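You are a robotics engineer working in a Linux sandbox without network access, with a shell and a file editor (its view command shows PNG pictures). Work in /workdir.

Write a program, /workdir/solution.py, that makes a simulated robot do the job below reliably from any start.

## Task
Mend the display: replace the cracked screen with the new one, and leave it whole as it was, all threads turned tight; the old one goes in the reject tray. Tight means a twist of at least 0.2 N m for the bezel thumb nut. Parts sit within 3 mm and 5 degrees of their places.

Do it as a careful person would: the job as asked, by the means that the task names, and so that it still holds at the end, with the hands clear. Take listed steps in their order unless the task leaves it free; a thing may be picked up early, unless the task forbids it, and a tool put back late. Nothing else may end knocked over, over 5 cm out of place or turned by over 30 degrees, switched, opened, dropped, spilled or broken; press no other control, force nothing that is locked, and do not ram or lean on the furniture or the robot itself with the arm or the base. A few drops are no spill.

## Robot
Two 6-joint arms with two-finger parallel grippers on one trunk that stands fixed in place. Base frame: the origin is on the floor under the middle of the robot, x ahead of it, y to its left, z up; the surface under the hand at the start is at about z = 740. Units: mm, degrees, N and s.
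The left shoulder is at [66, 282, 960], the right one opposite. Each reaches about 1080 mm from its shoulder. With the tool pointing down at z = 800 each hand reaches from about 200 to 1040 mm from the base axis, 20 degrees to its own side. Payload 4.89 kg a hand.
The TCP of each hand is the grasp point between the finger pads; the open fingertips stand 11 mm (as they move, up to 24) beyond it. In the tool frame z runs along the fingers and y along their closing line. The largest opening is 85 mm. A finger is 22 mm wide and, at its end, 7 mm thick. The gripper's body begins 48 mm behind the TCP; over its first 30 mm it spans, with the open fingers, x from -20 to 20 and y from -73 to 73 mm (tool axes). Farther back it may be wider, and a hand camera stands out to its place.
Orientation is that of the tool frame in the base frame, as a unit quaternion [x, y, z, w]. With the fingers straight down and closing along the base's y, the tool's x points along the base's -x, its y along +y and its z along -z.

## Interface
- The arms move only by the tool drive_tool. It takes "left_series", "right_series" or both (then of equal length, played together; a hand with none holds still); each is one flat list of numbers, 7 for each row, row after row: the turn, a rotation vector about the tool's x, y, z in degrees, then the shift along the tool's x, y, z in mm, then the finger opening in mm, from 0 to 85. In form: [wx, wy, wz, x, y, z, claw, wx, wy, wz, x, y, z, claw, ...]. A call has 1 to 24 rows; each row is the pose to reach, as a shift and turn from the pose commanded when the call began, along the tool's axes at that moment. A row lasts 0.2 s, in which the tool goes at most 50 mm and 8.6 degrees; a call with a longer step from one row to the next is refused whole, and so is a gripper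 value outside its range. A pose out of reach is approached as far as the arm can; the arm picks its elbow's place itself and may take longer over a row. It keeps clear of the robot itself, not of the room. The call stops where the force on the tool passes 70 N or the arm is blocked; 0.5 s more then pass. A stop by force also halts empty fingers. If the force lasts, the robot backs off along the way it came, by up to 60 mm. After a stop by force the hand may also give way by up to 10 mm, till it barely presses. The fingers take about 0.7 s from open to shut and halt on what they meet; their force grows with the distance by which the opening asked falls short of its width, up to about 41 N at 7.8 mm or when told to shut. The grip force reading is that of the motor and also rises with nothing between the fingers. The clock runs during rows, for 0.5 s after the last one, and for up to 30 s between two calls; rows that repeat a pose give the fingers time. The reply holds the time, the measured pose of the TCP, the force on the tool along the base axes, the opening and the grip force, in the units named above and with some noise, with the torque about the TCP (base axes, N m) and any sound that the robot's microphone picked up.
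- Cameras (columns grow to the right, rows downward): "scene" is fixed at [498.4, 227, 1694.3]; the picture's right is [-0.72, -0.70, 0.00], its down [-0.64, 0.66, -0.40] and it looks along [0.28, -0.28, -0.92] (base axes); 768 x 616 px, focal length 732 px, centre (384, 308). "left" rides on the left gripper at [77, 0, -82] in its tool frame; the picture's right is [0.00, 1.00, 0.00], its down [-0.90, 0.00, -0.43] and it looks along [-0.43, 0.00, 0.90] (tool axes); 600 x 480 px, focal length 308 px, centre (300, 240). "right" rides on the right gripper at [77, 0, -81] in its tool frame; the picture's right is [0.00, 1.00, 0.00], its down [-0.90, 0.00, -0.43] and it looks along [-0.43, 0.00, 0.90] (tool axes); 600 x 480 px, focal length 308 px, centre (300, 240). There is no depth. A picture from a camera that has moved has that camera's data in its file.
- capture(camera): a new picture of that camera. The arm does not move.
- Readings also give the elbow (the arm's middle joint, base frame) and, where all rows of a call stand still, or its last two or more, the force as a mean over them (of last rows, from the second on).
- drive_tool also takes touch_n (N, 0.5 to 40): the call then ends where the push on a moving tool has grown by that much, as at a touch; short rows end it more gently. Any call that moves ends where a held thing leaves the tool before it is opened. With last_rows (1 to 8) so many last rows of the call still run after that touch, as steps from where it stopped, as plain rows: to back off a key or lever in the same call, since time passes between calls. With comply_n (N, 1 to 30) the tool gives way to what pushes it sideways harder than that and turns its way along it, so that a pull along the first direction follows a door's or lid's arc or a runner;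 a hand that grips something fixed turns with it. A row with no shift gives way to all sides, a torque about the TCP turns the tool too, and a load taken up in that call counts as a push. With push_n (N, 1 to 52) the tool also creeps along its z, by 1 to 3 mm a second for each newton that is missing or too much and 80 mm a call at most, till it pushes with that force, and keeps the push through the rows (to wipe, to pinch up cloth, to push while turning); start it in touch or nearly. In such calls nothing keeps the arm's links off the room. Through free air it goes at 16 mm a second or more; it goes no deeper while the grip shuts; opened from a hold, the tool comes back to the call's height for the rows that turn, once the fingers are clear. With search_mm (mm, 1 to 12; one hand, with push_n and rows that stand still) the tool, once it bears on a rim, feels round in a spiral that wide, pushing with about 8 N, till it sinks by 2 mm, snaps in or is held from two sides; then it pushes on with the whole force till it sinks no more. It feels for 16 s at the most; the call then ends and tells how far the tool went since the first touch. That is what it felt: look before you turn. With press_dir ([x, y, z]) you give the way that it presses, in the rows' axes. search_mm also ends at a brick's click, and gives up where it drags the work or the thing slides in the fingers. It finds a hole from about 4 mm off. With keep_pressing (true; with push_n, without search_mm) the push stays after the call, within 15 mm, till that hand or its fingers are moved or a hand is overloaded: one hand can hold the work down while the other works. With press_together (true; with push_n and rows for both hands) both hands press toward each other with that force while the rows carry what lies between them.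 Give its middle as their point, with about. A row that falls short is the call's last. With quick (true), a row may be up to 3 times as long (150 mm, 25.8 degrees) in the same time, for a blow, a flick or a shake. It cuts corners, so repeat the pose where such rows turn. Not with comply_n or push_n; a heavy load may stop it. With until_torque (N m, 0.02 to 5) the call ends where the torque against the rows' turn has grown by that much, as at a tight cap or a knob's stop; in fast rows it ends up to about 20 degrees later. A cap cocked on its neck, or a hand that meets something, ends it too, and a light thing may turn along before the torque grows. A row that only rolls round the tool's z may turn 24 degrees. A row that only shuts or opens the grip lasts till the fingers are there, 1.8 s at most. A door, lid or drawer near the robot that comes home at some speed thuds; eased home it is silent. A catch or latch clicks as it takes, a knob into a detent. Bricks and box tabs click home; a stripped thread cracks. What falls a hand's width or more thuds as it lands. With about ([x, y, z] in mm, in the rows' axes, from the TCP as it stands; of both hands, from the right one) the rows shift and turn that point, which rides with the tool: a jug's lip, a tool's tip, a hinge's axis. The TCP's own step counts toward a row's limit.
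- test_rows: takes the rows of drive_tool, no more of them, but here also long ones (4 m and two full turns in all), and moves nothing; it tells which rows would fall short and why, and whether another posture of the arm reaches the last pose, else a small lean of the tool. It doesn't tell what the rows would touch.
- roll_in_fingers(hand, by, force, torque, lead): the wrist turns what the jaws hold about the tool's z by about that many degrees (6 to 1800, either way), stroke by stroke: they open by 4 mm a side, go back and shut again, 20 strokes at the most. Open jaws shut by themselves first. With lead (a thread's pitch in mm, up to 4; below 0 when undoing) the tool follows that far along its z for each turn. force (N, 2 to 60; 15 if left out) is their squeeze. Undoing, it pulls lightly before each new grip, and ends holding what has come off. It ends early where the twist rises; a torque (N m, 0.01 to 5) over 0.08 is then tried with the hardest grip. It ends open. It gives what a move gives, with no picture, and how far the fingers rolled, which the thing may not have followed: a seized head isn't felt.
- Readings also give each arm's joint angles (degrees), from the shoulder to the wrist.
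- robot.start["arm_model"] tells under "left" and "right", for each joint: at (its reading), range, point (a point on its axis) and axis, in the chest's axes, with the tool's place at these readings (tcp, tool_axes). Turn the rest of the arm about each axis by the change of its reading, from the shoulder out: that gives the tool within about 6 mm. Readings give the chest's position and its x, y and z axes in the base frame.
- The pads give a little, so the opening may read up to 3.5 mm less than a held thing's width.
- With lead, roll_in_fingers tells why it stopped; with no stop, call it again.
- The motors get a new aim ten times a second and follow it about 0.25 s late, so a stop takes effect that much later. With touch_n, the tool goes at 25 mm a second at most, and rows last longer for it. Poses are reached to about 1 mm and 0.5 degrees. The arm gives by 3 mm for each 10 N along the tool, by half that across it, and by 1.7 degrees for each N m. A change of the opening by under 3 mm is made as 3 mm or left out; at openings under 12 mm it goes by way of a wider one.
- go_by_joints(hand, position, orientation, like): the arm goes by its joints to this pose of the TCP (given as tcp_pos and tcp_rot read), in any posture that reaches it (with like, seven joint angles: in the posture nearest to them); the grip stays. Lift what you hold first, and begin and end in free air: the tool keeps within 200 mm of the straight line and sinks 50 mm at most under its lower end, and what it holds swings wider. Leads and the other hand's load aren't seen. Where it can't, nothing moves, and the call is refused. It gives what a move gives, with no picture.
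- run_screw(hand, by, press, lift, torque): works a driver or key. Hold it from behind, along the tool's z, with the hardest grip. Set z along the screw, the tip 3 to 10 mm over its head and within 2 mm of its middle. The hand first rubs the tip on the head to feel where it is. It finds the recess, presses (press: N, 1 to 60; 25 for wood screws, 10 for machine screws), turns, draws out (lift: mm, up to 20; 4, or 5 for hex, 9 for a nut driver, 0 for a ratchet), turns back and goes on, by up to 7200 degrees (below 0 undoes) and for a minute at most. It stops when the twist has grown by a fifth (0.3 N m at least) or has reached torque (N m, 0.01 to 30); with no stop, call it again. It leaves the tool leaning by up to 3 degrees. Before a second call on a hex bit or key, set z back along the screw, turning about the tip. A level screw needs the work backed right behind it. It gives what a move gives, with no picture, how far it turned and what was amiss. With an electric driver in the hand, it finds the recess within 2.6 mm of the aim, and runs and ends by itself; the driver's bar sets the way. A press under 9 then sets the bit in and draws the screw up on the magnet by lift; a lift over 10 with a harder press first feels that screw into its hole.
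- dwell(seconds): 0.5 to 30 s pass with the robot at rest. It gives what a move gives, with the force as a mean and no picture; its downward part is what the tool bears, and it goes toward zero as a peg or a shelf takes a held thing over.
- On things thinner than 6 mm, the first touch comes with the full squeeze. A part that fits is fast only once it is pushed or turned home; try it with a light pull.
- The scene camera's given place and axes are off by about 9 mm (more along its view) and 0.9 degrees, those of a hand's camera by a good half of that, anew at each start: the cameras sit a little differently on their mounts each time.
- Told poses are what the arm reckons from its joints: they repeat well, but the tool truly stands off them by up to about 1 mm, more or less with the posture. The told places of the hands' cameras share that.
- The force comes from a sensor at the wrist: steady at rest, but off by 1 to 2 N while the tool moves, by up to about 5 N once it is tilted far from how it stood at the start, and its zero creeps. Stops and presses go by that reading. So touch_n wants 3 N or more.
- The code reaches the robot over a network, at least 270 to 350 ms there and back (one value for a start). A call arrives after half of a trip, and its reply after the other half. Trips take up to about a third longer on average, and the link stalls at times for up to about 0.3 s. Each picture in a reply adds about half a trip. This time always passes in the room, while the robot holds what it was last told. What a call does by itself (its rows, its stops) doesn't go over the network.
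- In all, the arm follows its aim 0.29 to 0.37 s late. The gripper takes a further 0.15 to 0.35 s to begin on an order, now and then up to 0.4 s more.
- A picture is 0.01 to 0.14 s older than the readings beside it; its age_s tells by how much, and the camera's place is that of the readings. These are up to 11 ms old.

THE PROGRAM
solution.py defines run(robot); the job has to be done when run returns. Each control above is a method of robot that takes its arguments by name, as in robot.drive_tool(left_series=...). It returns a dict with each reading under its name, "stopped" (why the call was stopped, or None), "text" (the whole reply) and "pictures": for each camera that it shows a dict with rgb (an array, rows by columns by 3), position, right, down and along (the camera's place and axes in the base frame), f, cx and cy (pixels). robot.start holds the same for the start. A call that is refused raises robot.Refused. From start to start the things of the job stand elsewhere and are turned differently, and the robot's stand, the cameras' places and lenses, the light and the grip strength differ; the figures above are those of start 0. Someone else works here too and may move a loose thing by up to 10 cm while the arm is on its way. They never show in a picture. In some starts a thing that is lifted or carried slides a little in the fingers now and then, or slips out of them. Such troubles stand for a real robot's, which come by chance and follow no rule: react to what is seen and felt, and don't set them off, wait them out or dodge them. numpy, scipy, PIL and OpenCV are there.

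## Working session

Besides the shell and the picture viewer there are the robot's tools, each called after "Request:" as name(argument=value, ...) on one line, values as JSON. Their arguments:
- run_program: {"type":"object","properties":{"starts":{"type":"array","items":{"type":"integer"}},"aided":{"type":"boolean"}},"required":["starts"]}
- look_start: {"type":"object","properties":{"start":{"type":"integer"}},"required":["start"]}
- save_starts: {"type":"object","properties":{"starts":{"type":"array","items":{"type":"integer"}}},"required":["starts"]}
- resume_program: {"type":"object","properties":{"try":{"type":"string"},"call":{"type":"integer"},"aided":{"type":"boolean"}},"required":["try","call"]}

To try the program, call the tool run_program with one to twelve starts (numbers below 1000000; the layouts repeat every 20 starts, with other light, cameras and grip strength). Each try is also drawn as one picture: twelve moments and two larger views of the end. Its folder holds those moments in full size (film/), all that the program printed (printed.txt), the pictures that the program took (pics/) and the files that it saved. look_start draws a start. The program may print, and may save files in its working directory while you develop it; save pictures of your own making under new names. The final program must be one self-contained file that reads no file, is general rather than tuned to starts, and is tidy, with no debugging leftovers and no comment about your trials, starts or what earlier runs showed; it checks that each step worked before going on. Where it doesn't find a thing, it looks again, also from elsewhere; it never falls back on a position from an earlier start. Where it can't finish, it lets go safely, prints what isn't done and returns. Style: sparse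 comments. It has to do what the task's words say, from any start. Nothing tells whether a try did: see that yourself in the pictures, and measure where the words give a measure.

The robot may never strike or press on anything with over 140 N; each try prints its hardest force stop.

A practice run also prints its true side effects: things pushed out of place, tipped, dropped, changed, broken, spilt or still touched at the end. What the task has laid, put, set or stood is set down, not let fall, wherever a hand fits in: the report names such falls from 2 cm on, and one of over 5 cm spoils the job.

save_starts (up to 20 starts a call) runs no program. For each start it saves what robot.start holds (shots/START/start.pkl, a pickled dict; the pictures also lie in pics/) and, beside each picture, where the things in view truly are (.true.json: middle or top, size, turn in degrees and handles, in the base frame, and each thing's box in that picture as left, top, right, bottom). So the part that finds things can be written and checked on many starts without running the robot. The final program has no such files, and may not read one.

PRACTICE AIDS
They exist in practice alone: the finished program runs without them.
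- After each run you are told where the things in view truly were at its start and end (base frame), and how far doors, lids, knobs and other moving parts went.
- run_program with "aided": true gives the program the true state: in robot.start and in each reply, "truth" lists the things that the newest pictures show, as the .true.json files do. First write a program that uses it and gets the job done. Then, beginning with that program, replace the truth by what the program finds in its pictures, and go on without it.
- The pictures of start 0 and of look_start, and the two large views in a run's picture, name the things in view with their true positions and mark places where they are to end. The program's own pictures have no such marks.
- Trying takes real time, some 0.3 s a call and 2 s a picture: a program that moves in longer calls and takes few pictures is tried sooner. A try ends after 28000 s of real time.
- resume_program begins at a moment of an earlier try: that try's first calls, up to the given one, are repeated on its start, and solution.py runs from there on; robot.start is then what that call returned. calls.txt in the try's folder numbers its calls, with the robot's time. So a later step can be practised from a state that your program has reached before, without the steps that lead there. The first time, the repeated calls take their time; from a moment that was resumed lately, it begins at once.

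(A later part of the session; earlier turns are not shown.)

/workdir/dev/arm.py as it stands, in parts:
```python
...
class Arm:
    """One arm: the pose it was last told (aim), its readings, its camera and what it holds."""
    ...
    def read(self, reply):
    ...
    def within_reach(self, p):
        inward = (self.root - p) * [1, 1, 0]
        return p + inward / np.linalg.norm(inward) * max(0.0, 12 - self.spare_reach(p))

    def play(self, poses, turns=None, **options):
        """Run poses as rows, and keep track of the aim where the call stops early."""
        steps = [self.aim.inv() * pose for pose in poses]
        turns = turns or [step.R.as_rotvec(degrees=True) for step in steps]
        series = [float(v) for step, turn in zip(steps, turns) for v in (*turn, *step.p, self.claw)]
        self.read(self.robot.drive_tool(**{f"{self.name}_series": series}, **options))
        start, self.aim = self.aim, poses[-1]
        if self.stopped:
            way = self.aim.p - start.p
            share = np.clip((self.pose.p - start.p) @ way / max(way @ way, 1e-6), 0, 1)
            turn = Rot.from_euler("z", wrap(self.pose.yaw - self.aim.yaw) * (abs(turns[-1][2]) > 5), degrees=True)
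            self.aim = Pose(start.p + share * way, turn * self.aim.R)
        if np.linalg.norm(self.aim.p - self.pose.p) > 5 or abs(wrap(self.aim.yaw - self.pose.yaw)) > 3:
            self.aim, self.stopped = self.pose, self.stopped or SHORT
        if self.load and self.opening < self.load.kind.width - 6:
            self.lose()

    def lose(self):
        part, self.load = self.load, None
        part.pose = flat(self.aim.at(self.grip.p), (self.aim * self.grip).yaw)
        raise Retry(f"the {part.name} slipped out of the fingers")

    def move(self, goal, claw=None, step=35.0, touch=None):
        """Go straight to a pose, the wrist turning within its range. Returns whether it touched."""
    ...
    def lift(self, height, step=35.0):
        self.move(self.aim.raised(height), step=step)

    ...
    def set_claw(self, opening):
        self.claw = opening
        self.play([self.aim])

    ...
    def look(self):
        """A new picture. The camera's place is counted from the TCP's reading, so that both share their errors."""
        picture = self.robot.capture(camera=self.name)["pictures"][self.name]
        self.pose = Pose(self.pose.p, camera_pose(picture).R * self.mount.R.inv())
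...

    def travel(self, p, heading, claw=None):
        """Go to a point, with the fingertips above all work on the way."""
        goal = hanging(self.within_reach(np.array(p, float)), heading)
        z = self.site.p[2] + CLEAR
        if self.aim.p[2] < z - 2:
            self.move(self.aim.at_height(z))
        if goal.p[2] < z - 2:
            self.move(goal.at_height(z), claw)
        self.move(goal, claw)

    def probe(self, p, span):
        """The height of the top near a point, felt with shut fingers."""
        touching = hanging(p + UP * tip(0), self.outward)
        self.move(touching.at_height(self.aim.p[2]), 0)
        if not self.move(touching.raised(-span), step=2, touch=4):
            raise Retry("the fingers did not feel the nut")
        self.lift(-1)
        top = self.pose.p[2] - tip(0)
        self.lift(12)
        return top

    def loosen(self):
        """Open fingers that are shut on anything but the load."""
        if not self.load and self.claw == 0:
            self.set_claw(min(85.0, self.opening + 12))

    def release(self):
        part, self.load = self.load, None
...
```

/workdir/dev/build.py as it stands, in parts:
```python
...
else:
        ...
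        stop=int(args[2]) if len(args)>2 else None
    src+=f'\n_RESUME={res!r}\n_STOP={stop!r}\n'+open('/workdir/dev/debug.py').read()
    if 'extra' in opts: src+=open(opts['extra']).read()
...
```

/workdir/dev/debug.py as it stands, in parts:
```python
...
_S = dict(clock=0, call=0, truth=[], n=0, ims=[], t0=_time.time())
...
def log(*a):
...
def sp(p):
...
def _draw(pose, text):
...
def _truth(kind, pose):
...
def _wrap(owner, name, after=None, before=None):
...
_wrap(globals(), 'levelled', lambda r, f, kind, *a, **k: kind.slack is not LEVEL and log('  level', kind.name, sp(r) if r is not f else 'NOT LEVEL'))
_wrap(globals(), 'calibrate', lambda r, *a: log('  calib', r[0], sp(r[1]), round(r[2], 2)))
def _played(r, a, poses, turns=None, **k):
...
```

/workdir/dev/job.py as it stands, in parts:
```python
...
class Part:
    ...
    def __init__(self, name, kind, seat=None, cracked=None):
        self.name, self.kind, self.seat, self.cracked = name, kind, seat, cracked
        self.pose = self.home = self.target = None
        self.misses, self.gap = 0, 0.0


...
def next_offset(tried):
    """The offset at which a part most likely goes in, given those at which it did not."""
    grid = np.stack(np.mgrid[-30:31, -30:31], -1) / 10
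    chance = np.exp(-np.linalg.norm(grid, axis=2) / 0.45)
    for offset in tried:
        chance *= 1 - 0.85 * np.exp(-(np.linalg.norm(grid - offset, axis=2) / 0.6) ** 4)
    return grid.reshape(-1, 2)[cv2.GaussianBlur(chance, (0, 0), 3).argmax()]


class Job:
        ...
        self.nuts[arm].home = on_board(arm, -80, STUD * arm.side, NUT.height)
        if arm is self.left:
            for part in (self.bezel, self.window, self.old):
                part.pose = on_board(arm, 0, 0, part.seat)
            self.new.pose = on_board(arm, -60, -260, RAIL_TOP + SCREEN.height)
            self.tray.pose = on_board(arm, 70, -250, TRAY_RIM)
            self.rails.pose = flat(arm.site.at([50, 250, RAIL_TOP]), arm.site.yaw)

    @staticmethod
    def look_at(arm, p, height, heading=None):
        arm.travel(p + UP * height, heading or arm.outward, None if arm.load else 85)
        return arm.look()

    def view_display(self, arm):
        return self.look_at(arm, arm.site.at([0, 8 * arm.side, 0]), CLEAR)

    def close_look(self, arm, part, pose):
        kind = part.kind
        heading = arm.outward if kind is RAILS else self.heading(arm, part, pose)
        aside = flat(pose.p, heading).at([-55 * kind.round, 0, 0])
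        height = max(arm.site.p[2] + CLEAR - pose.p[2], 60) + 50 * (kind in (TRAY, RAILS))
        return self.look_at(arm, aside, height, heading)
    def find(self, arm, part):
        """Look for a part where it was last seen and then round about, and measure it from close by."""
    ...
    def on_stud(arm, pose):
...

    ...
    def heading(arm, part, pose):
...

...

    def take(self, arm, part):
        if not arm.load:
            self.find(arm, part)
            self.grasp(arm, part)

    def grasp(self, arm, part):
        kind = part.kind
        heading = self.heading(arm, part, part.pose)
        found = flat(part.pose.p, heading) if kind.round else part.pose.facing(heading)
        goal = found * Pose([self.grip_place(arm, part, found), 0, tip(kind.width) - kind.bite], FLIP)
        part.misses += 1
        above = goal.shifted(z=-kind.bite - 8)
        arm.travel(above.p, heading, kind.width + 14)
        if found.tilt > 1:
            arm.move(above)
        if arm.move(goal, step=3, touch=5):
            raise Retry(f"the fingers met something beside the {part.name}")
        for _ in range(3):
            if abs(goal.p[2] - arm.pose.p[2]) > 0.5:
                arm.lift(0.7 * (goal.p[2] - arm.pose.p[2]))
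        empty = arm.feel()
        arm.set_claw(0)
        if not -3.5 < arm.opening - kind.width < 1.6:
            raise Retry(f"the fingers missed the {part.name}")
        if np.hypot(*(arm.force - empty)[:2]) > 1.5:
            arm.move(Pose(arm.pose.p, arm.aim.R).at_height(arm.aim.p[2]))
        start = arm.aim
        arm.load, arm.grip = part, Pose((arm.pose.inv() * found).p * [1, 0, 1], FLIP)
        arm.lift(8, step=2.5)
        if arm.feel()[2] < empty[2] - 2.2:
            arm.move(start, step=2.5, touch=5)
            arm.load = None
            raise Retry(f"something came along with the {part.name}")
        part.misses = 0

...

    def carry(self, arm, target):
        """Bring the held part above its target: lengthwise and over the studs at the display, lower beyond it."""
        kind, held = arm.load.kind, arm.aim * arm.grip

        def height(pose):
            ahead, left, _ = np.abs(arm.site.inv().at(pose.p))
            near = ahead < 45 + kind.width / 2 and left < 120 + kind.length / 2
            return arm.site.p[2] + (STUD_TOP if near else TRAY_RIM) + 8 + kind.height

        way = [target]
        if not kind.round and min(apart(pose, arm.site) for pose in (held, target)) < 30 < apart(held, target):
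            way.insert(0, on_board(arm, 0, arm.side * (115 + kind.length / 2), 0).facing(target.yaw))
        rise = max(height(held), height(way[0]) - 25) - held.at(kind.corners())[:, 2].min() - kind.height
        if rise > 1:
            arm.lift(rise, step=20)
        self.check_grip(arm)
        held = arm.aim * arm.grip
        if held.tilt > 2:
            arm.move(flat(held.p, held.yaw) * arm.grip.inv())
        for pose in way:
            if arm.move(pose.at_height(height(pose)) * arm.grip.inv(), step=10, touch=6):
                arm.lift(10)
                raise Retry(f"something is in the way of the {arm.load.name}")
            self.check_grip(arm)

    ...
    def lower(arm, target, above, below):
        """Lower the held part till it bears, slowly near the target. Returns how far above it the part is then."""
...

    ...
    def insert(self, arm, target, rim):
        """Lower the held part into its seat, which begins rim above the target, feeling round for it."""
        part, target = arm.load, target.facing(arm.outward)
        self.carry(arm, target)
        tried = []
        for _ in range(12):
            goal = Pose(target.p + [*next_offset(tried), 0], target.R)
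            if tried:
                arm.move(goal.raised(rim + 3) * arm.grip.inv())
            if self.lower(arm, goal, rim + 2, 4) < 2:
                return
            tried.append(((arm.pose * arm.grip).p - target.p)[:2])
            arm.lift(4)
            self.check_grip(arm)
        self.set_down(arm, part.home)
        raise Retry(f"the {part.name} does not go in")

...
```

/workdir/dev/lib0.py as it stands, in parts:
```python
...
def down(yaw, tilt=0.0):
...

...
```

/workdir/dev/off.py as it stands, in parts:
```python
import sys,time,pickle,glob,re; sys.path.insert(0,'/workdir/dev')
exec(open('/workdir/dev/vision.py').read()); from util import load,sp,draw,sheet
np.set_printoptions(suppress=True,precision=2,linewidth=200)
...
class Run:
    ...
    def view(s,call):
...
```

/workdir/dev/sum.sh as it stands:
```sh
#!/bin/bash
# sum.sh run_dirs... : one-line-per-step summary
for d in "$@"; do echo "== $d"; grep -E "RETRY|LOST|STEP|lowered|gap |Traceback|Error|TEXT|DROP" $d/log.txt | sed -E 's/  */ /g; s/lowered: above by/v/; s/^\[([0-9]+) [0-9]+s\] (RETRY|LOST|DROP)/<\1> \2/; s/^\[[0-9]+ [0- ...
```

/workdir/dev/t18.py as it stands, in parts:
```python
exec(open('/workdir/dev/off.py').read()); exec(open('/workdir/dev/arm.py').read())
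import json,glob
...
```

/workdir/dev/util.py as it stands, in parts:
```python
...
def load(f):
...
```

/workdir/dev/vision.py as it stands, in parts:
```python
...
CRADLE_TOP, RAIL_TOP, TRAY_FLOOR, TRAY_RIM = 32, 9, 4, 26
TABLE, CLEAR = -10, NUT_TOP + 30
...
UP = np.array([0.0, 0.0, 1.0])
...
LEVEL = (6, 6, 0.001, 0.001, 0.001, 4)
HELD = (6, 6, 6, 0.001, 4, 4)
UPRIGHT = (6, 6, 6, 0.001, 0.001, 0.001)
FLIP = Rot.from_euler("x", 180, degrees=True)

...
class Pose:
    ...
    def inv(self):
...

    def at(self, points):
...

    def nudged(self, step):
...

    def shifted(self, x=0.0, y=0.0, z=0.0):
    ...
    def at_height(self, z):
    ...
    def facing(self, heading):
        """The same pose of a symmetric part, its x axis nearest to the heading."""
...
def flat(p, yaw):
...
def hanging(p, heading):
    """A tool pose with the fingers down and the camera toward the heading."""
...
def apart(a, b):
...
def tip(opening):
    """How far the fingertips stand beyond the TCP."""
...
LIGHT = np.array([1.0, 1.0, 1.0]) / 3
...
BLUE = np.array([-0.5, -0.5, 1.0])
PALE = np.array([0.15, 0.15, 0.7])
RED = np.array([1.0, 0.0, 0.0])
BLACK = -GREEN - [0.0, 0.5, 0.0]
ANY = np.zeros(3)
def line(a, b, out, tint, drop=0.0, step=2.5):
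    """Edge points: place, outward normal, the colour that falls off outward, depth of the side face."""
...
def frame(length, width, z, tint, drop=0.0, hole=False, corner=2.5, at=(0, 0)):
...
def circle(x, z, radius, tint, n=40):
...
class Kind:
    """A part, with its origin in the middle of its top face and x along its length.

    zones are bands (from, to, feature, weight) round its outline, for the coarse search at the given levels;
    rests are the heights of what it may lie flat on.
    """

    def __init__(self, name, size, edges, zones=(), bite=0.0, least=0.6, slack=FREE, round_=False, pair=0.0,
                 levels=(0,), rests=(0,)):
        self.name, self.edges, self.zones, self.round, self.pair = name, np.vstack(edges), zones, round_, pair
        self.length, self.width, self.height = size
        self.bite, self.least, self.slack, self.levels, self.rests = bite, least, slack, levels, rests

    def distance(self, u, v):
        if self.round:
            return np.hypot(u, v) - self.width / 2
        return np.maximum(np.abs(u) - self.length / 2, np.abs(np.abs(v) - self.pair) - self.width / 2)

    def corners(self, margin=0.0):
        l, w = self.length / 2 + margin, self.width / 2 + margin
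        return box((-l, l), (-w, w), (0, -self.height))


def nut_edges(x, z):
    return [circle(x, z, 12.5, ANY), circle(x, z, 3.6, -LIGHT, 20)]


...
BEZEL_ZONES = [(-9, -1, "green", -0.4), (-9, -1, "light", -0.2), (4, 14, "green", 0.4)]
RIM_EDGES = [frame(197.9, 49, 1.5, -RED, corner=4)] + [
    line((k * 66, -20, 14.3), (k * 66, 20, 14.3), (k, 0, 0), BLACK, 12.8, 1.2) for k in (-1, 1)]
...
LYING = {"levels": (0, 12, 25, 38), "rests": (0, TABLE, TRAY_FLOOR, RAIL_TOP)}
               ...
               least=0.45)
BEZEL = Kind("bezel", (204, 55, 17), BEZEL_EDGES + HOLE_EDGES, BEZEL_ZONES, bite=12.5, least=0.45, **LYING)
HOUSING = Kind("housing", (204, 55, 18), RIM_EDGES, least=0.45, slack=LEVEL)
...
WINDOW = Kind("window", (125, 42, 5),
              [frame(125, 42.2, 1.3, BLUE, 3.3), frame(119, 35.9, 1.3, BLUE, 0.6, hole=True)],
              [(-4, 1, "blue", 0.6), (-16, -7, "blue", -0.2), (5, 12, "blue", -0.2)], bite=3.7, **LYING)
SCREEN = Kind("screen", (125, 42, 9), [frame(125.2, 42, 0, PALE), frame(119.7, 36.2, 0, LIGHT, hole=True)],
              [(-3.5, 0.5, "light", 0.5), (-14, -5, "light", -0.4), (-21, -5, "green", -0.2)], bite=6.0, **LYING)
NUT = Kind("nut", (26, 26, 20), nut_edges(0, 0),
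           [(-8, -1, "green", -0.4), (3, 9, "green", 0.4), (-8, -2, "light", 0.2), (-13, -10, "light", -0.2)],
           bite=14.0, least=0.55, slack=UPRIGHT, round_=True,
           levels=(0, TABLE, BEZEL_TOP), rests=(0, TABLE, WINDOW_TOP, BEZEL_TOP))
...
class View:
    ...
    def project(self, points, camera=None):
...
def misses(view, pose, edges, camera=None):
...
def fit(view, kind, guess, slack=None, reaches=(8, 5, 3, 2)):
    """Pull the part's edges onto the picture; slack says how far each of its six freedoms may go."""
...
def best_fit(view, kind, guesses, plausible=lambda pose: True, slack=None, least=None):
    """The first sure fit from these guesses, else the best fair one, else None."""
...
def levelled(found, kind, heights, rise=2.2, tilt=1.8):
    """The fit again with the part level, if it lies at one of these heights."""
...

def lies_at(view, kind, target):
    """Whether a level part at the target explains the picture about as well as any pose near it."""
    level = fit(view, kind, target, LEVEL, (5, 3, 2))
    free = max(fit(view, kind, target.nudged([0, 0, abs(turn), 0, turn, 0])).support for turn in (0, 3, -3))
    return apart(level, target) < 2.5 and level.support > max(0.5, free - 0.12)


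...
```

```bash
cd /workdir; cp dev/job.py dev/job_v3.py; cp dev/vision.py dev/vision_v3.py; cp dev/arm.py dev/arm_v3.py
python - <<'EOF'
import re
p='/workdir/dev/vision.py'; s=open(p).read()
s=s.replace('''SCREEN = Kind("screen", (125, 42, 9), [frame(125.2, 42, 0, PALE), frame(119.7, 36.2, 0, LIGHT, hole=True)],''',
'''SCREEN = Kind("screen", (125, 42, 9), [frame(125.2, 42, 0, ANY, 9), frame(119.7, 36.2, 0.3, LIGHT, hole=True)],''')
s=s.replace('''PALE = np.array([0.15, 0.15, 0.7])
''','')
s=s.replace('''HELD = (6, 6, 6, 0.001, 4, 4)
''','''HELD = (6, 6, 6, 0.001, 4, 4)
SLID = (0.001, 0.001, 4, 0.001, 0.001, 0.001)
''')
s=s.replace('''def lies_at(view, kind, target):''','''def held_pose(view, kind, expected):
    """Where a part lies in the fingers. It is taken to have turned only if no slide along them explains the picture."""
    slid = [fit(view, kind, expected.shifted(z=z), SLID if kind.round else HELD, (3, 2, 2)) for z in range(-6, 7, 2)]
    found = max(slid, key=lambda pose: pose.support - 0.03 * np.linalg.norm(pose.p - expected.p))
    if found.support < 0.55:
        moves = sorted(((x, turn) for x in range(-12, 13, 4) for turn in range(-16, 17, 4)), key=np.linalg.norm)
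        found = best_fit(view, kind, (expected.nudged([x, 0, 0, 0, turn, 0]) for x, turn in moves), slack=HELD, least=0.75)
    if not found or kind.round and np.linalg.norm(found.p - expected.p) < 1.5:
        return expected
    return levelled(found, kind, [expected.p[2]], 1.5, 0.8) if expected.tilt < 1 else found


def lies_at(view, kind, target):''')
open(p,'w').write(s)
EOF
cat > dev/t22.py <<'EOF'
exec(open('/workdir/dev/off.py').read())
K={'screen':SCREEN,'window':WINDOW,'bezel':BEZEL,'nut':NUT}
holds=pickle.load(open('/tmp/holds.pkl','rb')); runs={}; res={k:[] for k in K}; newgrip={}
t0=time.time()
for h in holds:
    R=runs.get(h['run']) or Run(h['run']); runs[h['run']]=R; kind=K[h['kind']]
    g=Pose(h['grip'][0],Rot.from_rotvec(h['grip'][1],degrees=True)*FLIP); g0=g
    for c,t,gp in h['items']:
        v=R.view(c); e=v.tool*g; f=held_pose(v,kind,e); g=v.tool.inv()*f; newgrip[h['run'],c]=g.p
        err=f.at([0,0,-kind.height/2])-t if t is not None else np.zeros(3)
        d=g0.inv()*g; pitch=d.R.as_rotvec(degrees=True)[1]
        res[h['kind']].append([getattr(f,'support',np.nan),*d.p,pitch,*err])
        if np.abs(err).max()>2.2 or np.abs(d.p).max()>1.3 or abs(pitch)>1.2: print(h['run'][5:],c,h['kind'],sp(f),'moved',d.p,round(pitch,1),'err',err)
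for k,v in res.items():
    v=np.array(v); print(k,len(v),'sup',np.nanpercentile(v[:,0],[0,5,50]),'mean',v[:,1:].mean(0),'std',v[:,1:].std(0))
print(time.time()-t0); pickle.dump(newgrip,open('/tmp/newgrip.pkl','wb'))
EOF
python dev/t22.py | cut -c1-170
```

```text
012_start11 129 nut [683.0 159.8 808.6] yaw 89.95 tilt 0.30 sup 0.65 moved [-0.   -0.    4.32] -0.0 err [-0.03  0.72  1.59]
012_start11 339 nut [683.2 163.4 803.9] yaw 89.74 tilt 0.00 sup 1.00 moved [-1.78 -0.02 -0.01] -0.2 err [ 0.22 -0.6  -0.11]
012_start11 341 nut [761.9 157.6 825.7] yaw 89.77 tilt 0.02 sup 0.00 moved [-1.78 -0.02 -0.01] -0.2 err [-0.08 -0.4  -0.31]
012_start12 82 nut [583.5 -9.4 806.4] yaw 270.23 tilt 0.19 sup 0.69 moved [0.   0.   3.44] 0.0 err [-0.54 -0.36  0.41]
012_start12 126 nut [661.2 158.9 824.9] yaw 333.00 tilt 1.55 sup 0.91 moved [-1.25 -0.19 -1.27] -1.7 err [-1.57  0.81 -1.1 ]
012_start12 129 nut [582.5 157.8 802.9] yaw 90.17 tilt 1.56 sup 0.00 moved [-1.25 -0.19 -1.27] -1.7 err [ 0.5 -0.9 -1.1]
012_start12 396 nut [582.4 -10.7 803.4] yaw 270.04 tilt 0.00 sup 0.69 moved [-1.54 -0.1   0.01] 0.2 err [-0.61  1.28 -0.62]
012_start12 398 nut [661.7 -8.7 825.0] yaw 270.01 tilt 0.00 sup 0.00 moved [-1.54 -0.1   0.01] 0.2 err [-0.31  1.28 -1.02]
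012_start14 83 nut [783.6 -58.4 803.1] yaw 269.82 tilt 0.00 sup 1.00 moved [-1.39  0.18  0.  ] 0.1 err [ 0.59  0.58 -0.93]
012_start14 130 nut [783.0 108.3 803.4] yaw 89.95 tilt 0.00 sup 0.75 moved [-1.45  0.29 -0.  ] -0.1 err [ 0.02 -0.65 -0.63]
012_start14 239 screen [862.0 34.5 794.9] yaw 270.66 tilt 2.43 sup 0.84 moved [0.11 0.1  0.86] 1.7 err [ 0.01  0.27 -1.56]
012_start14 242 screen [858.8 38.4 805.5] yaw 270.64 tilt 4.23 sup 0.83 moved [0.02 0.13 0.89] 2.0 err [-0.13  0.1  -1.03]
012_start14 247 screen [857.4 43.5 809.3] yaw 271.06 tilt 4.08 sup 0.86 moved [-0.03  0.15  0.85] 2.0 err [ 0.43  0.22 -1.19]
012_start14 251 screen [857.2 45.3 811.1] yaw 271.01 tilt 4.08 sup 0.92 moved [0.01 0.17 0.84] 2.0 err [ 0.29  0.   -1.38]
012_start14 255 screen [857.4 46.0 808.8] yaw 270.98 tilt 5.08 sup 0.91 moved [0.11 0.2  0.97] 1.9 err [ 0.54  0.58 -0.69]
012_start14 259 screen [856.3 45.9 808.6] yaw 271.01 tilt 5.77 sup 0.86 moved [0.08 0.19 0.96] 1.9 err [ 0.47  0.46 -0.87]
012_start14 262 screen [856.6 46.0 808.4] yaw 271.47 tilt 5.79 sup 0.95 moved [0.11 0.18 0.9 ] 1.9 err [ 0.79  0.62 -1.03]
012_start14 266 screen [855.9 46.5 807.2] yaw 270.82 tilt 6.44 sup 0.89 moved [0.11 0.19 0.88] 1.9 err [ 0.08  0.05 -1.31]
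012_start14 269 screen [855.8 47.2 806.7] yaw 271.24 tilt 6.43 sup 0.87 moved [0.03 0.17 0.82] 2.0 err [-0.    0.73 -0.78]
012_start14 272 screen [855.4 47.4 804.3] yaw 271.15 tilt 6.76 sup 0.91 moved [0.19 0.23 1.06] 1.9 err [ 0.6  -0.12 -1.15]
012_start15 80 nut [710.9 -9.3 825.8] yaw 6.89 tilt 0.00 sup 0.67 moved [-2.12  0.16  0.01] 0.2 err [-1.09 -0.31 -0.23]
012_start15 82 nut [633.0 -7.4 803.8] yaw 270.25 tilt 0.04 sup 0.00 moved [-2.12  0.16  0.01] 0.2 err [ 0.04  0.58 -0.23]
012_start15 129 nut [632.4 157.2 802.8] yaw 89.83 tilt 0.00 sup 0.79 moved [-1.52  0.51  0.  ] -0.0 err [-0.59 -1.82 -0.23]
012_start16 243 screen [762.6 27.1 814.9] yaw 270.18 tilt 0.88 sup 0.77 moved [-1.49 -0.03  0.29] -0.9 err [-0.44  3.05 -0.63]
012_start16 247 screen [762.6 27.3 793.1] yaw 270.20 tilt 0.72 sup 0.77 moved [-1.52 -0.07  0.15] -0.8 err [-0.43  2.23 -0.37]
012_start16 252 screen [762.9 26.2 793.2] yaw 270.11 tilt 0.00 sup 0.66 moved [-0.65 -0.07  0.15] -0.1 err [-0.12  2.21 -0.27]
012_start16 257 screen [764.2 25.3 793.8] yaw 270.32 tilt 1.41 sup 0.75 moved [ 0.57 -0.02  0.69] -1.5 err [0.23 0.18 0.27]
012_start16 339 nut [683.2 107.1 804.6] yaw 89.95 tilt 0.00 sup 0.73 moved [-1.42 -0.35  0.  ] 0.1 err [ 1.23 -1.95  0.58]
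012_start16 341 nut [761.8 107.5 826.4] yaw 89.93 tilt 0.01 sup 0.00 moved [-1.42 -0.35  0.  ] 0.1 err [ 0.83 -1.55  0.38]
012_start16 405 nut [762.1 -56.3 825.7] yaw 270.18 tilt 0.00 sup 0.71 moved [-1.86 -0.35 -0.  ] -0.1 err [ 0.13  1.72 -0.32]
012_start4 129 nut [634.2 107.0 803.2] yaw 90.40 tilt 0.00 sup 0.94 moved [-2.03 -0.22  0.01] 0.2 err [ 0.25 -1.    0.17]
012_start5 273 screen [763.1 74.6 792.8] yaw 270.27 tilt 1.46 sup 0.76 moved [0.52 0.02 0.16] -1.3 err [ 0.15  0.45 -0.65]
012_start5 316 screen [763.0 74.0 814.0] yaw 270.30 tilt 1.44 sup 0.76 moved [ 0.36  0.01 -0.02] -1.4 err [ 0.02  0.87 -0.54]
012_start6 376 nut [683.4 -7.0 803.7] yaw 270.12 tilt 0.00 sup 0.87 moved [-1.96 -0.13  0.01] 0.2 err [ 0.36  2.   -0.31]
012_start6 378 nut [763.0 -8.2 825.6] yaw 270.11 tilt 0.02 sup 0.00 moved [-1.96 -0.13  0.01] 0.2 err [-0.05  1.79 -0.41]
012_start8 126 nut [660.9 160.4 824.8] yaw 333.49 tilt 0.00 sup 0.64 moved [-2.18  0.28 -0.01] -0.1 err [-1.12  0.37 -0.23]
012_start8 129 nut [582.9 156.5 803.5] yaw 89.99 tilt 0.52 sup 0.00 moved [-2.18  0.28 -0.01] -0.1 err [-0.02 -2.45 -0.55]
012_start8 305 nut [583.2 157.0 803.4] yaw 90.32 tilt 0.00 sup 0.80 moved [-1.36 -0.13  0.01] 0.4 err [ 0.21 -1.98 -0.61]
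012_start8 307 nut [662.2 158.6 826.3] yaw 90.31 tilt 0.01 sup 0.00 moved [-1.36 -0.13  0.01] 0.4 err [ 0.21 -1.38  0.29]
010_start2 259 bezel [663.0 76.2 816.9] yaw 90.37 tilt 0.40 sup 0.84 moved [-0.01  0.1  -4.66] 0.3 err [ 0.02  0.17 -0.59]
010_start2 262 bezel [663.1 76.4 804.9] yaw 90.43 tilt 1.34 sup 0.80 moved [-0.03  0.   -4.66] 0.2 err [-0.08  0.33 -0.57]
screen 204 sup [0.66 0.72 0.89] mean [ 0.13 -0.    0.2   0.07 -0.06  0.57 -0.1 ] std [0.27 0.05 0.33 0.51 0.38 0.62 0.64]
window 95 sup [0.61 0.72 0.95] mean [-0.04 -0.01 -0.01  0.01 -0.01 -0.05 -0.15] std [0.15 0.02 0.1  0.14 0.47 0.6  0.48]
bezel 71 sup [0.49 0.54 0.79] mean [ 0.03 -0.01 -0.07 -0.03  0.04 -0.24  0.08] std [0.2  0.06 0.8  0.18 0.44 0.62 0.48]
nut 99 sup [0.64 0.64 0.75] mean [-0.36 -0.01  0.05 -0.02 -0.1  -0.06 -0.1 ] std [0.71 0.11 0.58 0.25 0.51 0.92 0.7 ]
96.73293685913086
```

```bash
cd /workdir; cat > dev/t23.py <<'EOF'
exec(open('/workdir/dev/off.py').read())
from PIL import Image
ims=[]
for run,c in ((6,376),(4,129),(16,405),(8,126),(11,339),(14,83)):
    R=Run(f'runs/012_start{run}'); v=R.view(c); e=v.tool*Pose([0,0,9.53],FLIP)
    u0=v.project(e.p).round().astype(int); S=5
    im=np.array(Image.fromarray((255*(v.rgb.clip(0,255)/255)**.7).astype('uint8')).crop((u0[0]-50,u0[1]-55,u0[0]+50,u0[1]+45)).resize((500,500),Image.BICUBIC))
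    for u in v.project(e.at(NUT.edges[:,:3])): cv2.circle(im,tuple(((u-u0+[50.5,55.5])*S).round().astype(int).tolist()),2,(255,0,0),-1)
    ims.append(im)
Image.fromarray(np.vstack([np.hstack(ims[:3]),np.hstack(ims[3:])])).save('/tmp/m.png')
EOF
python dev/t23.py
```

```text
(no output)
```

View /tmp/m.png

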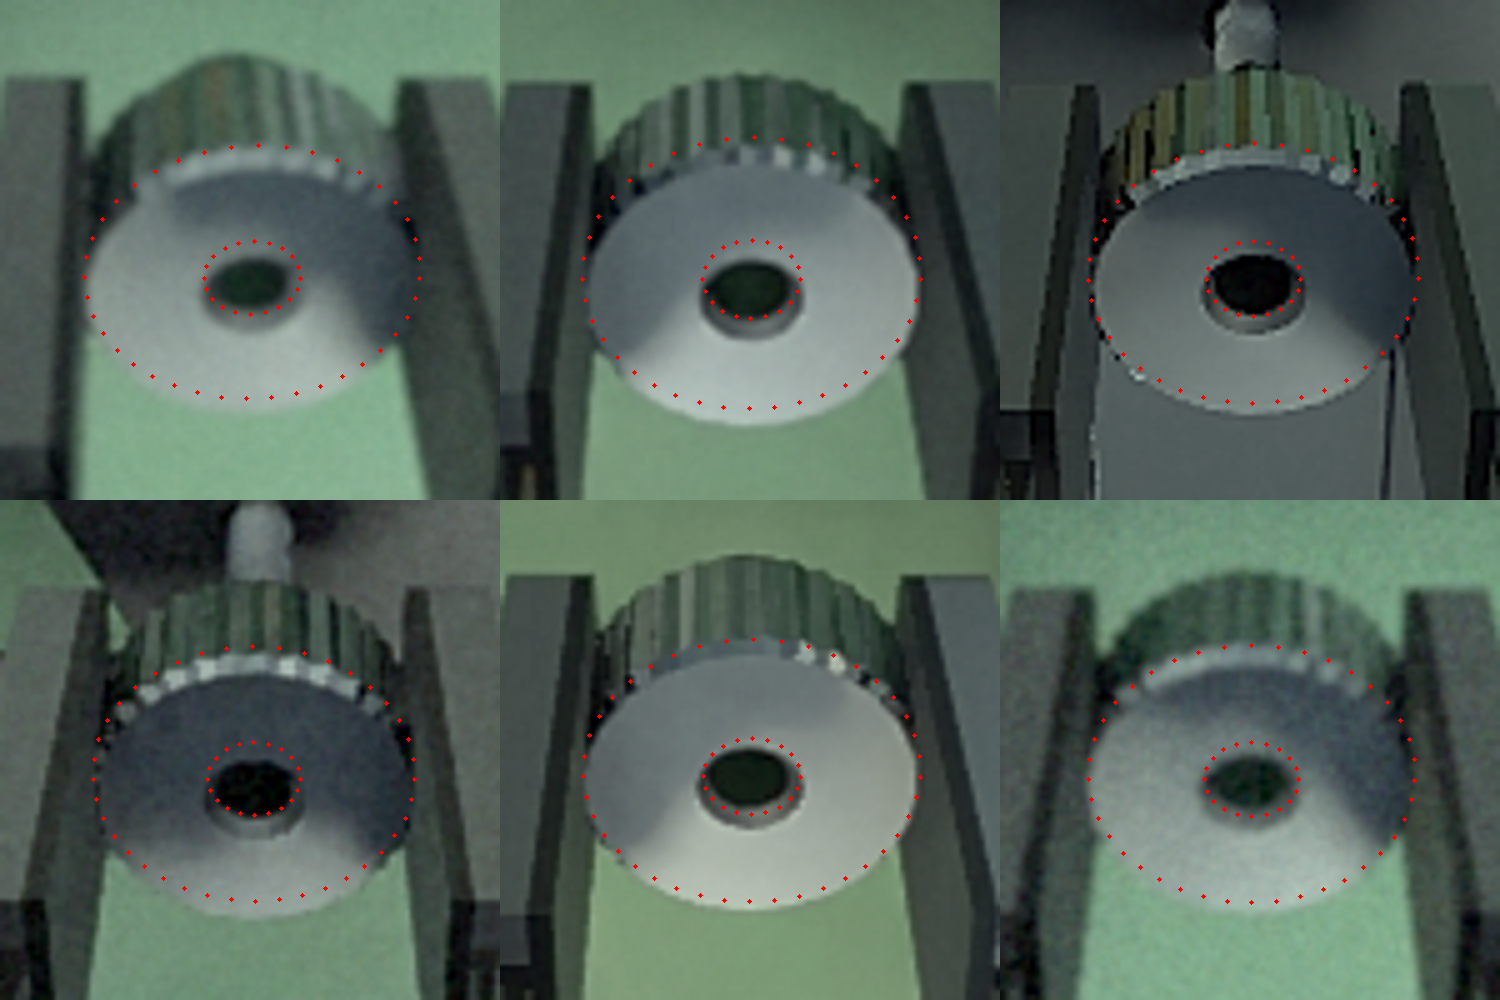

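```bash
cd /workdir; cat > dev/t24.py <<'EOF'
exec(open('/workdir/dev/off.py').read())
holds=pickle.load(open('/tmp/holds.pkl','rb')); runs={}
views=[]
for h in holds:
    if h['kind']!='nut': continue
    R=runs.get(h['run']) or Run(h['run']); runs[h['run']]=R
    views.append(R.view(h['items'][0][0]))
for name,E in (('outer12.5',[circle(0,0,12.5,ANY)]),('outer12.2',[circle(0,0,12.2,ANY)]),('outer12',[circle(0,0,12,ANY)]),('hole3.6',[circle(0,0,3.6,-LIGHT,20)]),('hole3.9',[circle(0,0,3.9,-LIGHT,20)]),('both',[circle(0,0,12.2,ANY),circle(0,0,3.8,-LIGHT,20)]),('deep',[circle(0,0,12.2,ANY),circle(0,-0.5,3.4,-LIGHT,20)])):
    NUT.edges=np.vstack(E); out=[]
    for v in views:
        e=v.tool*Pose([0,0,9.53],FLIP); f=fit(v,NUT,e.shifted(z=1.5),(.001,.5,3,.001,.001,.001),(3,2,2)); out.append([f.support,*(e.inv()*f).p])
    out=np.array(out); print(name,np.percentile(out[:,0],[0,10,50]),np.median(out,0),out.std(0))
# triangulate the nut tops from the survey views, with the bezel alone as reference
for d in list(runs)[:8]:
    R=runs[d]
    for arm in ('left','right'):
        st=[c for c,l in R.log if 'STEP' in l]; a,b=st[:2] if arm=='left' else st[1:3]
        vs=[R.view(c) for c in R.pic if a<c<=b]; site=vs[0].site; D=flat(site.at([0,0,36]),site.yaw+90)
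        NUT.edges=np.vstack([circle(0,0,12.2,ANY),circle(0,0,3.8,-LIGHT,20)]); res=[]
        for k in (-1,1):
            g=D.shifted(k*84,0,20.5); fs=[fit(v,NUT,g,LEVEL,(4,3,2)) for v in vs]; fs=[f for f in fs if f.support>.6]
            x=least_squares(lambda x:np.concatenate([misses(f.view,g.shifted(*x),f.edges) for f in fs]),np.zeros(3),loss='cauchy',f_scale=.5).x
            res.append(x+[0,0,.5])
        print(d[-7:],arm,*res)
EOF
python dev/t24.py
```

```text
outer12.5 [0.37 0.37 0.56] [0.56 0.   0.01 0.7 ] [0.13 0.   0.14 0.48]
outer12.2 [0.37 0.56 0.74] [ 0.74 -0.    0.02  1.18] [0.16 0.   0.13 0.49]
outer12 [0.56 0.74 0.92] [ 0.92 -0.    0.04  1.25] [0.12 0.   0.13 0.53]
hole3.6 [0.5 0.7 0.9] [ 0.9   0.   -0.02  1.41] [0.12 0.   0.1  0.53]
hole3.9 [0.6 0.8 1. ] [ 1.   -0.   -0.01  1.26] [0.09 0.   0.13 0.54]
both [0.69 0.87 0.97] [ 0.97 -0.    0.    1.22] [0.07 0.   0.13 0.53]
deep [0.54 0.57 0.71] [ 0.71 -0.    0.03  1.25] [0.08 0.   0.19 0.55]
start10 left [-0.12  0.12  0.46] [0.24 0.14 0.81]
start10 right [-0.11  0.18  1.13] [0.16 0.08 0.06]
start11 left [-0.23 -0.06 -0.41] [0.15 0.13 0.93]
start11 right [-0.04  0.11  0.91] [0.05 0.06 0.17]
start12 left [0.01 0.05 0.47] [0.04 0.03 0.75]
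start12 right [-0.06  0.16  1.06] [0.12 0.03 0.22]
start13 left [-0.11  0.06  0.33] [0.14 0.06 0.85]
start13 right [-0.08  0.11  1.13] [0.21 0.14 0.48]
start14 left [-0.2   0.04  0.39] [0.12 0.2  0.79]
start14 right [0.01 0.17 1.28] [ 0.38 -0.16 -2.11]
start15 left [-0.18  0.03  0.2 ] [0.12 0.19 1.27]
start15 right [-0.1   0.17  1.27] [ 0.24 -0.09 -1.06]
start16 left [-0.05  0.1   0.51] [0.26 0.19 0.98]
start16 right [-0.05  0.14  1.01] [ 0.01 -0.09 -0.59]
_start4 left [-0.15  0.1   0.25] [0.12 0.18 1.21]
_start4 right [-0.13  0.19  0.86] [0.13 0.12 0.38]
```

```bash
cd /workdir; python - <<'EOF'
p='/workdir/dev/vision.py'; s=open(p).read()
s=s.replace("return [circle(x, z, 12.5, ANY), circle(x, z, 3.6, -LIGHT, 20)]","return [circle(x, z + 0.6, 12.1, ANY), circle(x, z + 0.6, 3.85, -LIGHT, 20)]")
s=s.replace("SLID = (0.001, 0.001, 4, 0.001, 0.001, 0.001)","SLID = (0.001, 0.5, 4, 0.001, 0.001, 0.001)")
s=s.replace("""    if found.support < 0.55:
        moves""","""    if kind.round:
        return found if found.support > 0.55 and np.linalg.norm(found.p - expected.p) > 2 else expected
    if found.support < 0.45:
        moves""")
s=s.replace("""    if not found or kind.round and np.linalg.norm(found.p - expected.p) < 1.5:
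        return expected
    return levelled(found, kind, [expected.p[2]], 1.5, 0.8) if expected.tilt < 1 else found""","""    if found and expected.tilt < 1:
        return levelled(found, kind, [expected.p[2]], 1.5, 0.8)
    return found or expected""")
open(p,'w').write(s)
EOF
cat > dev/t25.py <<'EOF'
exec(open('/workdir/dev/off.py').read())
holds=pickle.load(open('/tmp/holds.pkl','rb')); runs={}
PALE=np.array([.15,.15,.7]); inner=frame(119.7,36.2,0.3,LIGHT,hole=True)
sides=lambda t,d:[line((-60,k*21,0),(60,k*21,0),(0,k,0),t,d) for k in (-1,1)]
V={'inner':inner,'inner+sidesANY':np.vstack([inner,*sides(ANY,0)]),'inner+sidesPALE':np.vstack([inner,*sides(PALE,0)]),'pale':np.vstack([frame(125.2,42,0,PALE),inner])}
out={k:[] for k in V}
for h in holds:
    if h['kind']!='screen': continue
    R=runs.get(h['run']) or Run(h['run']); runs[h['run']]=R
    vs=[R.view(c) for c,t,gp in h['items'][:4]]
    for k,E in V.items():
        SCREEN.edges=E; g=g0=Pose(h['grip'][0],Rot.from_rotvec(h['grip'][1],degrees=True)*FLIP); r=[]
        for v in vs:
            f=held_pose(v,SCREEN,v.tool*g); g=v.tool.inv()*f; d=g0.inv()*g; r.append([f.support,*d.p,*d.R.as_rotvec(degrees=True)[1:]])
        r=np.array(r); out[k]+=list(np.c_[r,r[:,1:]-np.median(r[:,1:],0)])
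for k,v in out.items():
    v=np.array(v); print(k,'sup',np.percentile(v[:,0],[0,5,50]),'median',np.median(v[:,1:6],0),'sd',v[:,1:6].std(0),'within hold p90',np.percentile(abs(v[:,6:]),90,axis=0),'max',abs(v[:,6:]).max(0))
EOF
python dev/t25.py
```

```text
inner sup [0.91 0.95 1.  ] median [ 0.04 -0.03  0.   -0.   -0.07] sd [0.07 0.03 0.08 0.14 0.05] within hold p90 [0.03 0.01 0.   0.05 0.02] max [0.21 0.04 0.63 1.26 0.05]
inner+sidesANY sup [0.87 0.91 0.98] median [ 0.05 -0.01  0.   -0.   -0.04] sd [0.06 0.03 0.04 0.08 0.05] within hold p90 [0.03 0.03 0.   0.04 0.04] max [0.23 0.06 0.31 0.42 0.08]
inner+sidesPALE sup [0.76 0.82 0.95] median [ 0.05 -0.01  0.   -0.   -0.  ] sd [0.06 0.02 0.18 0.17 0.04] within hold p90 [0.03 0.03 0.   0.06 0.04] max [0.15 0.07 1.91 1.63 0.11]
pale sup [0.57 0.65 0.91] median [ 0.04 -0.01  0.   -0.   -0.01] sd [0.13 0.02 0.09 0.12 0.04] within hold p90 [0.1  0.03 0.   0.06 0.05] max [0.32 0.07 0.49 0.87 0.09]
```

```bash
cd /workdir; python - <<'EOF'
p='/workdir/dev/vision.py'; s=open(p).read()
s=s.replace('''SCREEN = Kind("screen", (125, 42, 9), [frame(125.2, 42, 0, ANY, 9), frame(119.7, 36.2, 0.3, LIGHT, hole=True)],
''','''SCREEN = Kind("screen", (125, 42, 9), SCREEN_EDGES,
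''')
s=s.replace('''RIM_EDGES = [''','''SCREEN_EDGES = [frame(119.7, 36.2, 0.3, LIGHT, hole=True)] + [
    line((-60, k * 21, 0), (60, k * 21, 0), (0, k, 0), ANY) for k in (-1, 1)]
RIM_EDGES = [''')
open(p,'w').write(s)

p='/workdir/dev/arm.py'; s=open(p).read()
a=s.index('    def travel('); b=s.index('    def probe(')
s=s[:a]+'''    def travel(self, p, heading, claw=None):
        """Go to a point, or above it, with the fingertips clear of all work."""
        z = self.site.p[2] + CLEAR
        if self.aim.p[2] < z - 2:
            self.move(self.aim.at_height(z))
        self.move(hanging(self.within_reach(np.array([p[0], p[1], max(p[2], z)])), heading), claw)

    def drag(self, way, push=4.0):
        """Go sideways while the fingertips press down."""
        path = [Pose(self.aim.p + way * t, self.aim.R) for t in np.linspace(0, 1, 12)]
        self.play(path, push_n=push)
        self.aim = path[-1].at_height(self.pose.p[2] - 0.3 * push)

'''+s[b:]
s=s.replace('''            self.set_claw(min(85.0, self.opening + 12))
''','''            self.set_claw(min(85.0, self.opening + 12))
            self.lift(25, step=10)
''')
s=s.replace("        if self.stopped:\n            way = self.aim.p - start.p","        if self.stopped:\n            way = self.aim.p - start.p")
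open(p,'w').write(s)

p='/workdir/dev/job.py'; s=open(p).read()
s=s.replace('''    chance = np.exp(-np.linalg.norm(grid, axis=2) / 0.45)
    for offset in tried:
        chance *= 1 - 0.85 * np.exp''','''    chance = np.exp(-np.linalg.norm(grid, axis=2) / 0.55)
    for offset in tried:
        chance *= 1 - 0.93 * np.exp''')
a=s.index('    def take('); b=s.index('    def grasp(')
s=s[:a]+'''    def take(self, arm, part):
        if not arm.load:
            self.find(arm, part)
            self.grasp(arm, part)

    def make_room(self, arm, part):
        """Drag a part aside that lies askew or leaves no room for a finger: downhill, or else off the display."""
        pose = part.pose.facing(self.heading(arm, part, part.pose))
        across, roll = flat(pose.p, pose.yaw).R.apply([0, 1, 0]), pose.R.apply([0, 1, 0])[2]
        side = -roll if abs(roll) > 0.1 else across @ (pose.p - arm.site.p) * (-1 if part.drags % 3 == 2 else 1)
        opening = max(part.kind.width - 22, 0)
        part.drags += 1
        part.hemmed = False
        arm.travel(pose.p + UP * (tip(opening) + 25), pose.yaw, opening)
        if arm.move(arm.aim.at_height(pose.p[2] + tip(opening) - 5), step=3, touch=3.5):
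            arm.drag(across * np.sign(side) * 28)
        arm.lift(25, step=10)
        self.find(arm, part)

'''+s[b:]
s=s.replace('''    def grasp(self, arm, part):
        kind = part.kind
''','''    def grasp(self, arm, part):
        kind = part.kind
        on_floor = part.pose.at(kind.corners())[:, 2].min() < arm.site.p[2] + RAIL_TOP + 3
        if on_floor and (part.hemmed or abs(part.pose.R.apply([0, 1, 0])[2]) > 0.25):
            self.make_room(arm, part)
''')
s=s.replace('''        if found.tilt > 1:
            arm.move(above)
        if arm.move(goal, step=3, touch=5):
            raise''','''        part.hemmed = arm.move(above, step=5, touch=5) or arm.move(goal, step=3, touch=5)
        if part.hemmed:
            raise''')
s=s.replace("self.misses, self.gap = 0, 0.0","self.misses, self.drags, self.hemmed, self.gap = 0, 0, False, 0.0")
a=s.index('    @staticmethod\n    def check_grip('); b=s.index('    def carry(')
s=s[:a]+'''    @staticmethod
    def check_grip(arm):
        view = arm.look()
        arm.grip = arm.pose.inv() * held_pose(view, arm.load.kind, arm.pose * arm.grip)

'''+s[b:]
s=s.replace('''        part, target = arm.load, target.facing(arm.outward)
        self.carry(arm, target)
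        tried = []''','''        part = arm.load
        target = target.facing(arm.outward).shifted(x=part.kind.bias)
        self.carry(arm, target)
        tried = []''')
s=s.replace("if self.lower(arm, goal, rim + 2, 4) < 2:","if self.lower(arm, goal, rim + 2, 4) < 2.6:")
open(p,'w').write(s)

p='/workdir/dev/vision.py'; s=open(p).read()
s=s.replace("    rests are the heights of what it may lie flat on.\n","    rests are the heights of what it may lie flat on; bias makes up for the camera's slanted view of it in the hand.\n")
s=s.replace("                 levels=(0,), rests=(0,)):","                 levels=(0,), rests=(0,), bias=0.0):")
s=s.replace("        self.length, self.width, self.height = size\n","        self.length, self.width, self.height, self.bias = *size, bias\n")
s=s.replace("bite=12.5, least=0.45, **LYING)","bite=12.5, least=0.45, bias=-0.2,\n             **LYING)")
s=s.replace("bite=3.7, **LYING)","bite=3.7,\n              bias=-0.2, **LYING)")
s=s.replace("bite=6.0, **LYING)","bite=6.0,\n              bias=-0.6, **LYING)")
open(p,'w').write(s)

p='/workdir/dev/debug.py'; s=open(p).read()
s=s.replace("_wrap(globals(), 'calibrate'","""def _held(r, view, kind, e):
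    log('  spot', kind.name, 'held', sp(r), _truth(kind, r))
    _draw(r if hasattr(r, 'dbg') else fit(view, kind, r), f"{_S['call']} held {sp(r)}")
_wrap(globals(), 'held_pose', _held)
_wrap(Job, 'make_room', None, lambda s, arm, part: log('DRAG', part.name, sp(part.pose)))
_wrap(globals(), 'calibrate'""")
open(p,'w').write(s)
EOF
sed -i 's/|TEXT|DROP"/|TEXT|DROP|DRAG"/; s/(RETRY|LOST|DROP)/(RETRY|LOST|DROP|DRAG)/' dev/sum.sh
cat > dev/x_drop.py <<'EOF'

import random as _rnd
_D = dict(left=None, count={}, rng=None)
_DROPS = dict(max=2, p=0.8, nut=False, flat=True)
def _arm_drop(s, arm, target):
    if _D['rng'] is None: _D['rng'] = _rnd.Random(int(abs(arm.fix.sum()) * 1e6))
    part = arm.load; key = (_S.get('step'), part.name); n = _D['count'].get(key, 0); _D['left'] = None
    if n < _DROPS['max'] and _DROPS['nut' if part.kind.round else 'flat'] and _D['rng'].random() < _DROPS['p']:
        held = arm.aim * arm.grip; total = apart(held, target)
        if total > 20:
            near = min(total, 55 if part.kind.round else 130 + part.kind.length / 2); d = _D['rng'].uniform(2, near)
            _D['left'] = total - d if apart(target, arm.site) < apart(held, arm.site) and not part.kind.round or part.kind.round and s.on_stud(arm, target) else d
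            _D['key'] = key
_wrap(Job, 'carry', None, _arm_drop)
_play = Arm.play
def _dropping(a, poses, turns=None, **k):
    if _D['left'] is not None and a.load and k.get('touch_n') == 6:
        last = a.aim
        for i, p in enumerate(poses):
            step = apart(p, last)
            if step >= _D['left']:
                p = Pose(last.p + (p.p - last.p) * _D['left'] / step, p.R)
                _play(a, poses[:i] + [p], **k); _D['left'] = None
                _D['count'][_D['key']] = _D['count'].get(_D['key'], 0) + 1
                log('DROP', a.load.name, a.site.inv().at((a.pose * a.grip).p).round())
                a.claw = a.load.kind.width + 4; _play(a, [a.aim]); a.claw = 0; a.lose()
            _D['left'] -= step; last = p
    return _play(a, poses, turns, **k)
Arm.play = _dropping
EOF
cat > /tmp/stop10.py <<'EOF'
_steps = Job.steps
Job.steps = lambda s: _steps(s)[:10]
EOF
cat dev/x_drop.py /tmp/stop10.py > /tmp/x.py; python dev/build.py debug extra=/tmp/x.py; python -c "exec(open('/workdir/solution.py').read().replace('log.txt','/tmp/log.txt'))"
```

```text
(no output)
```

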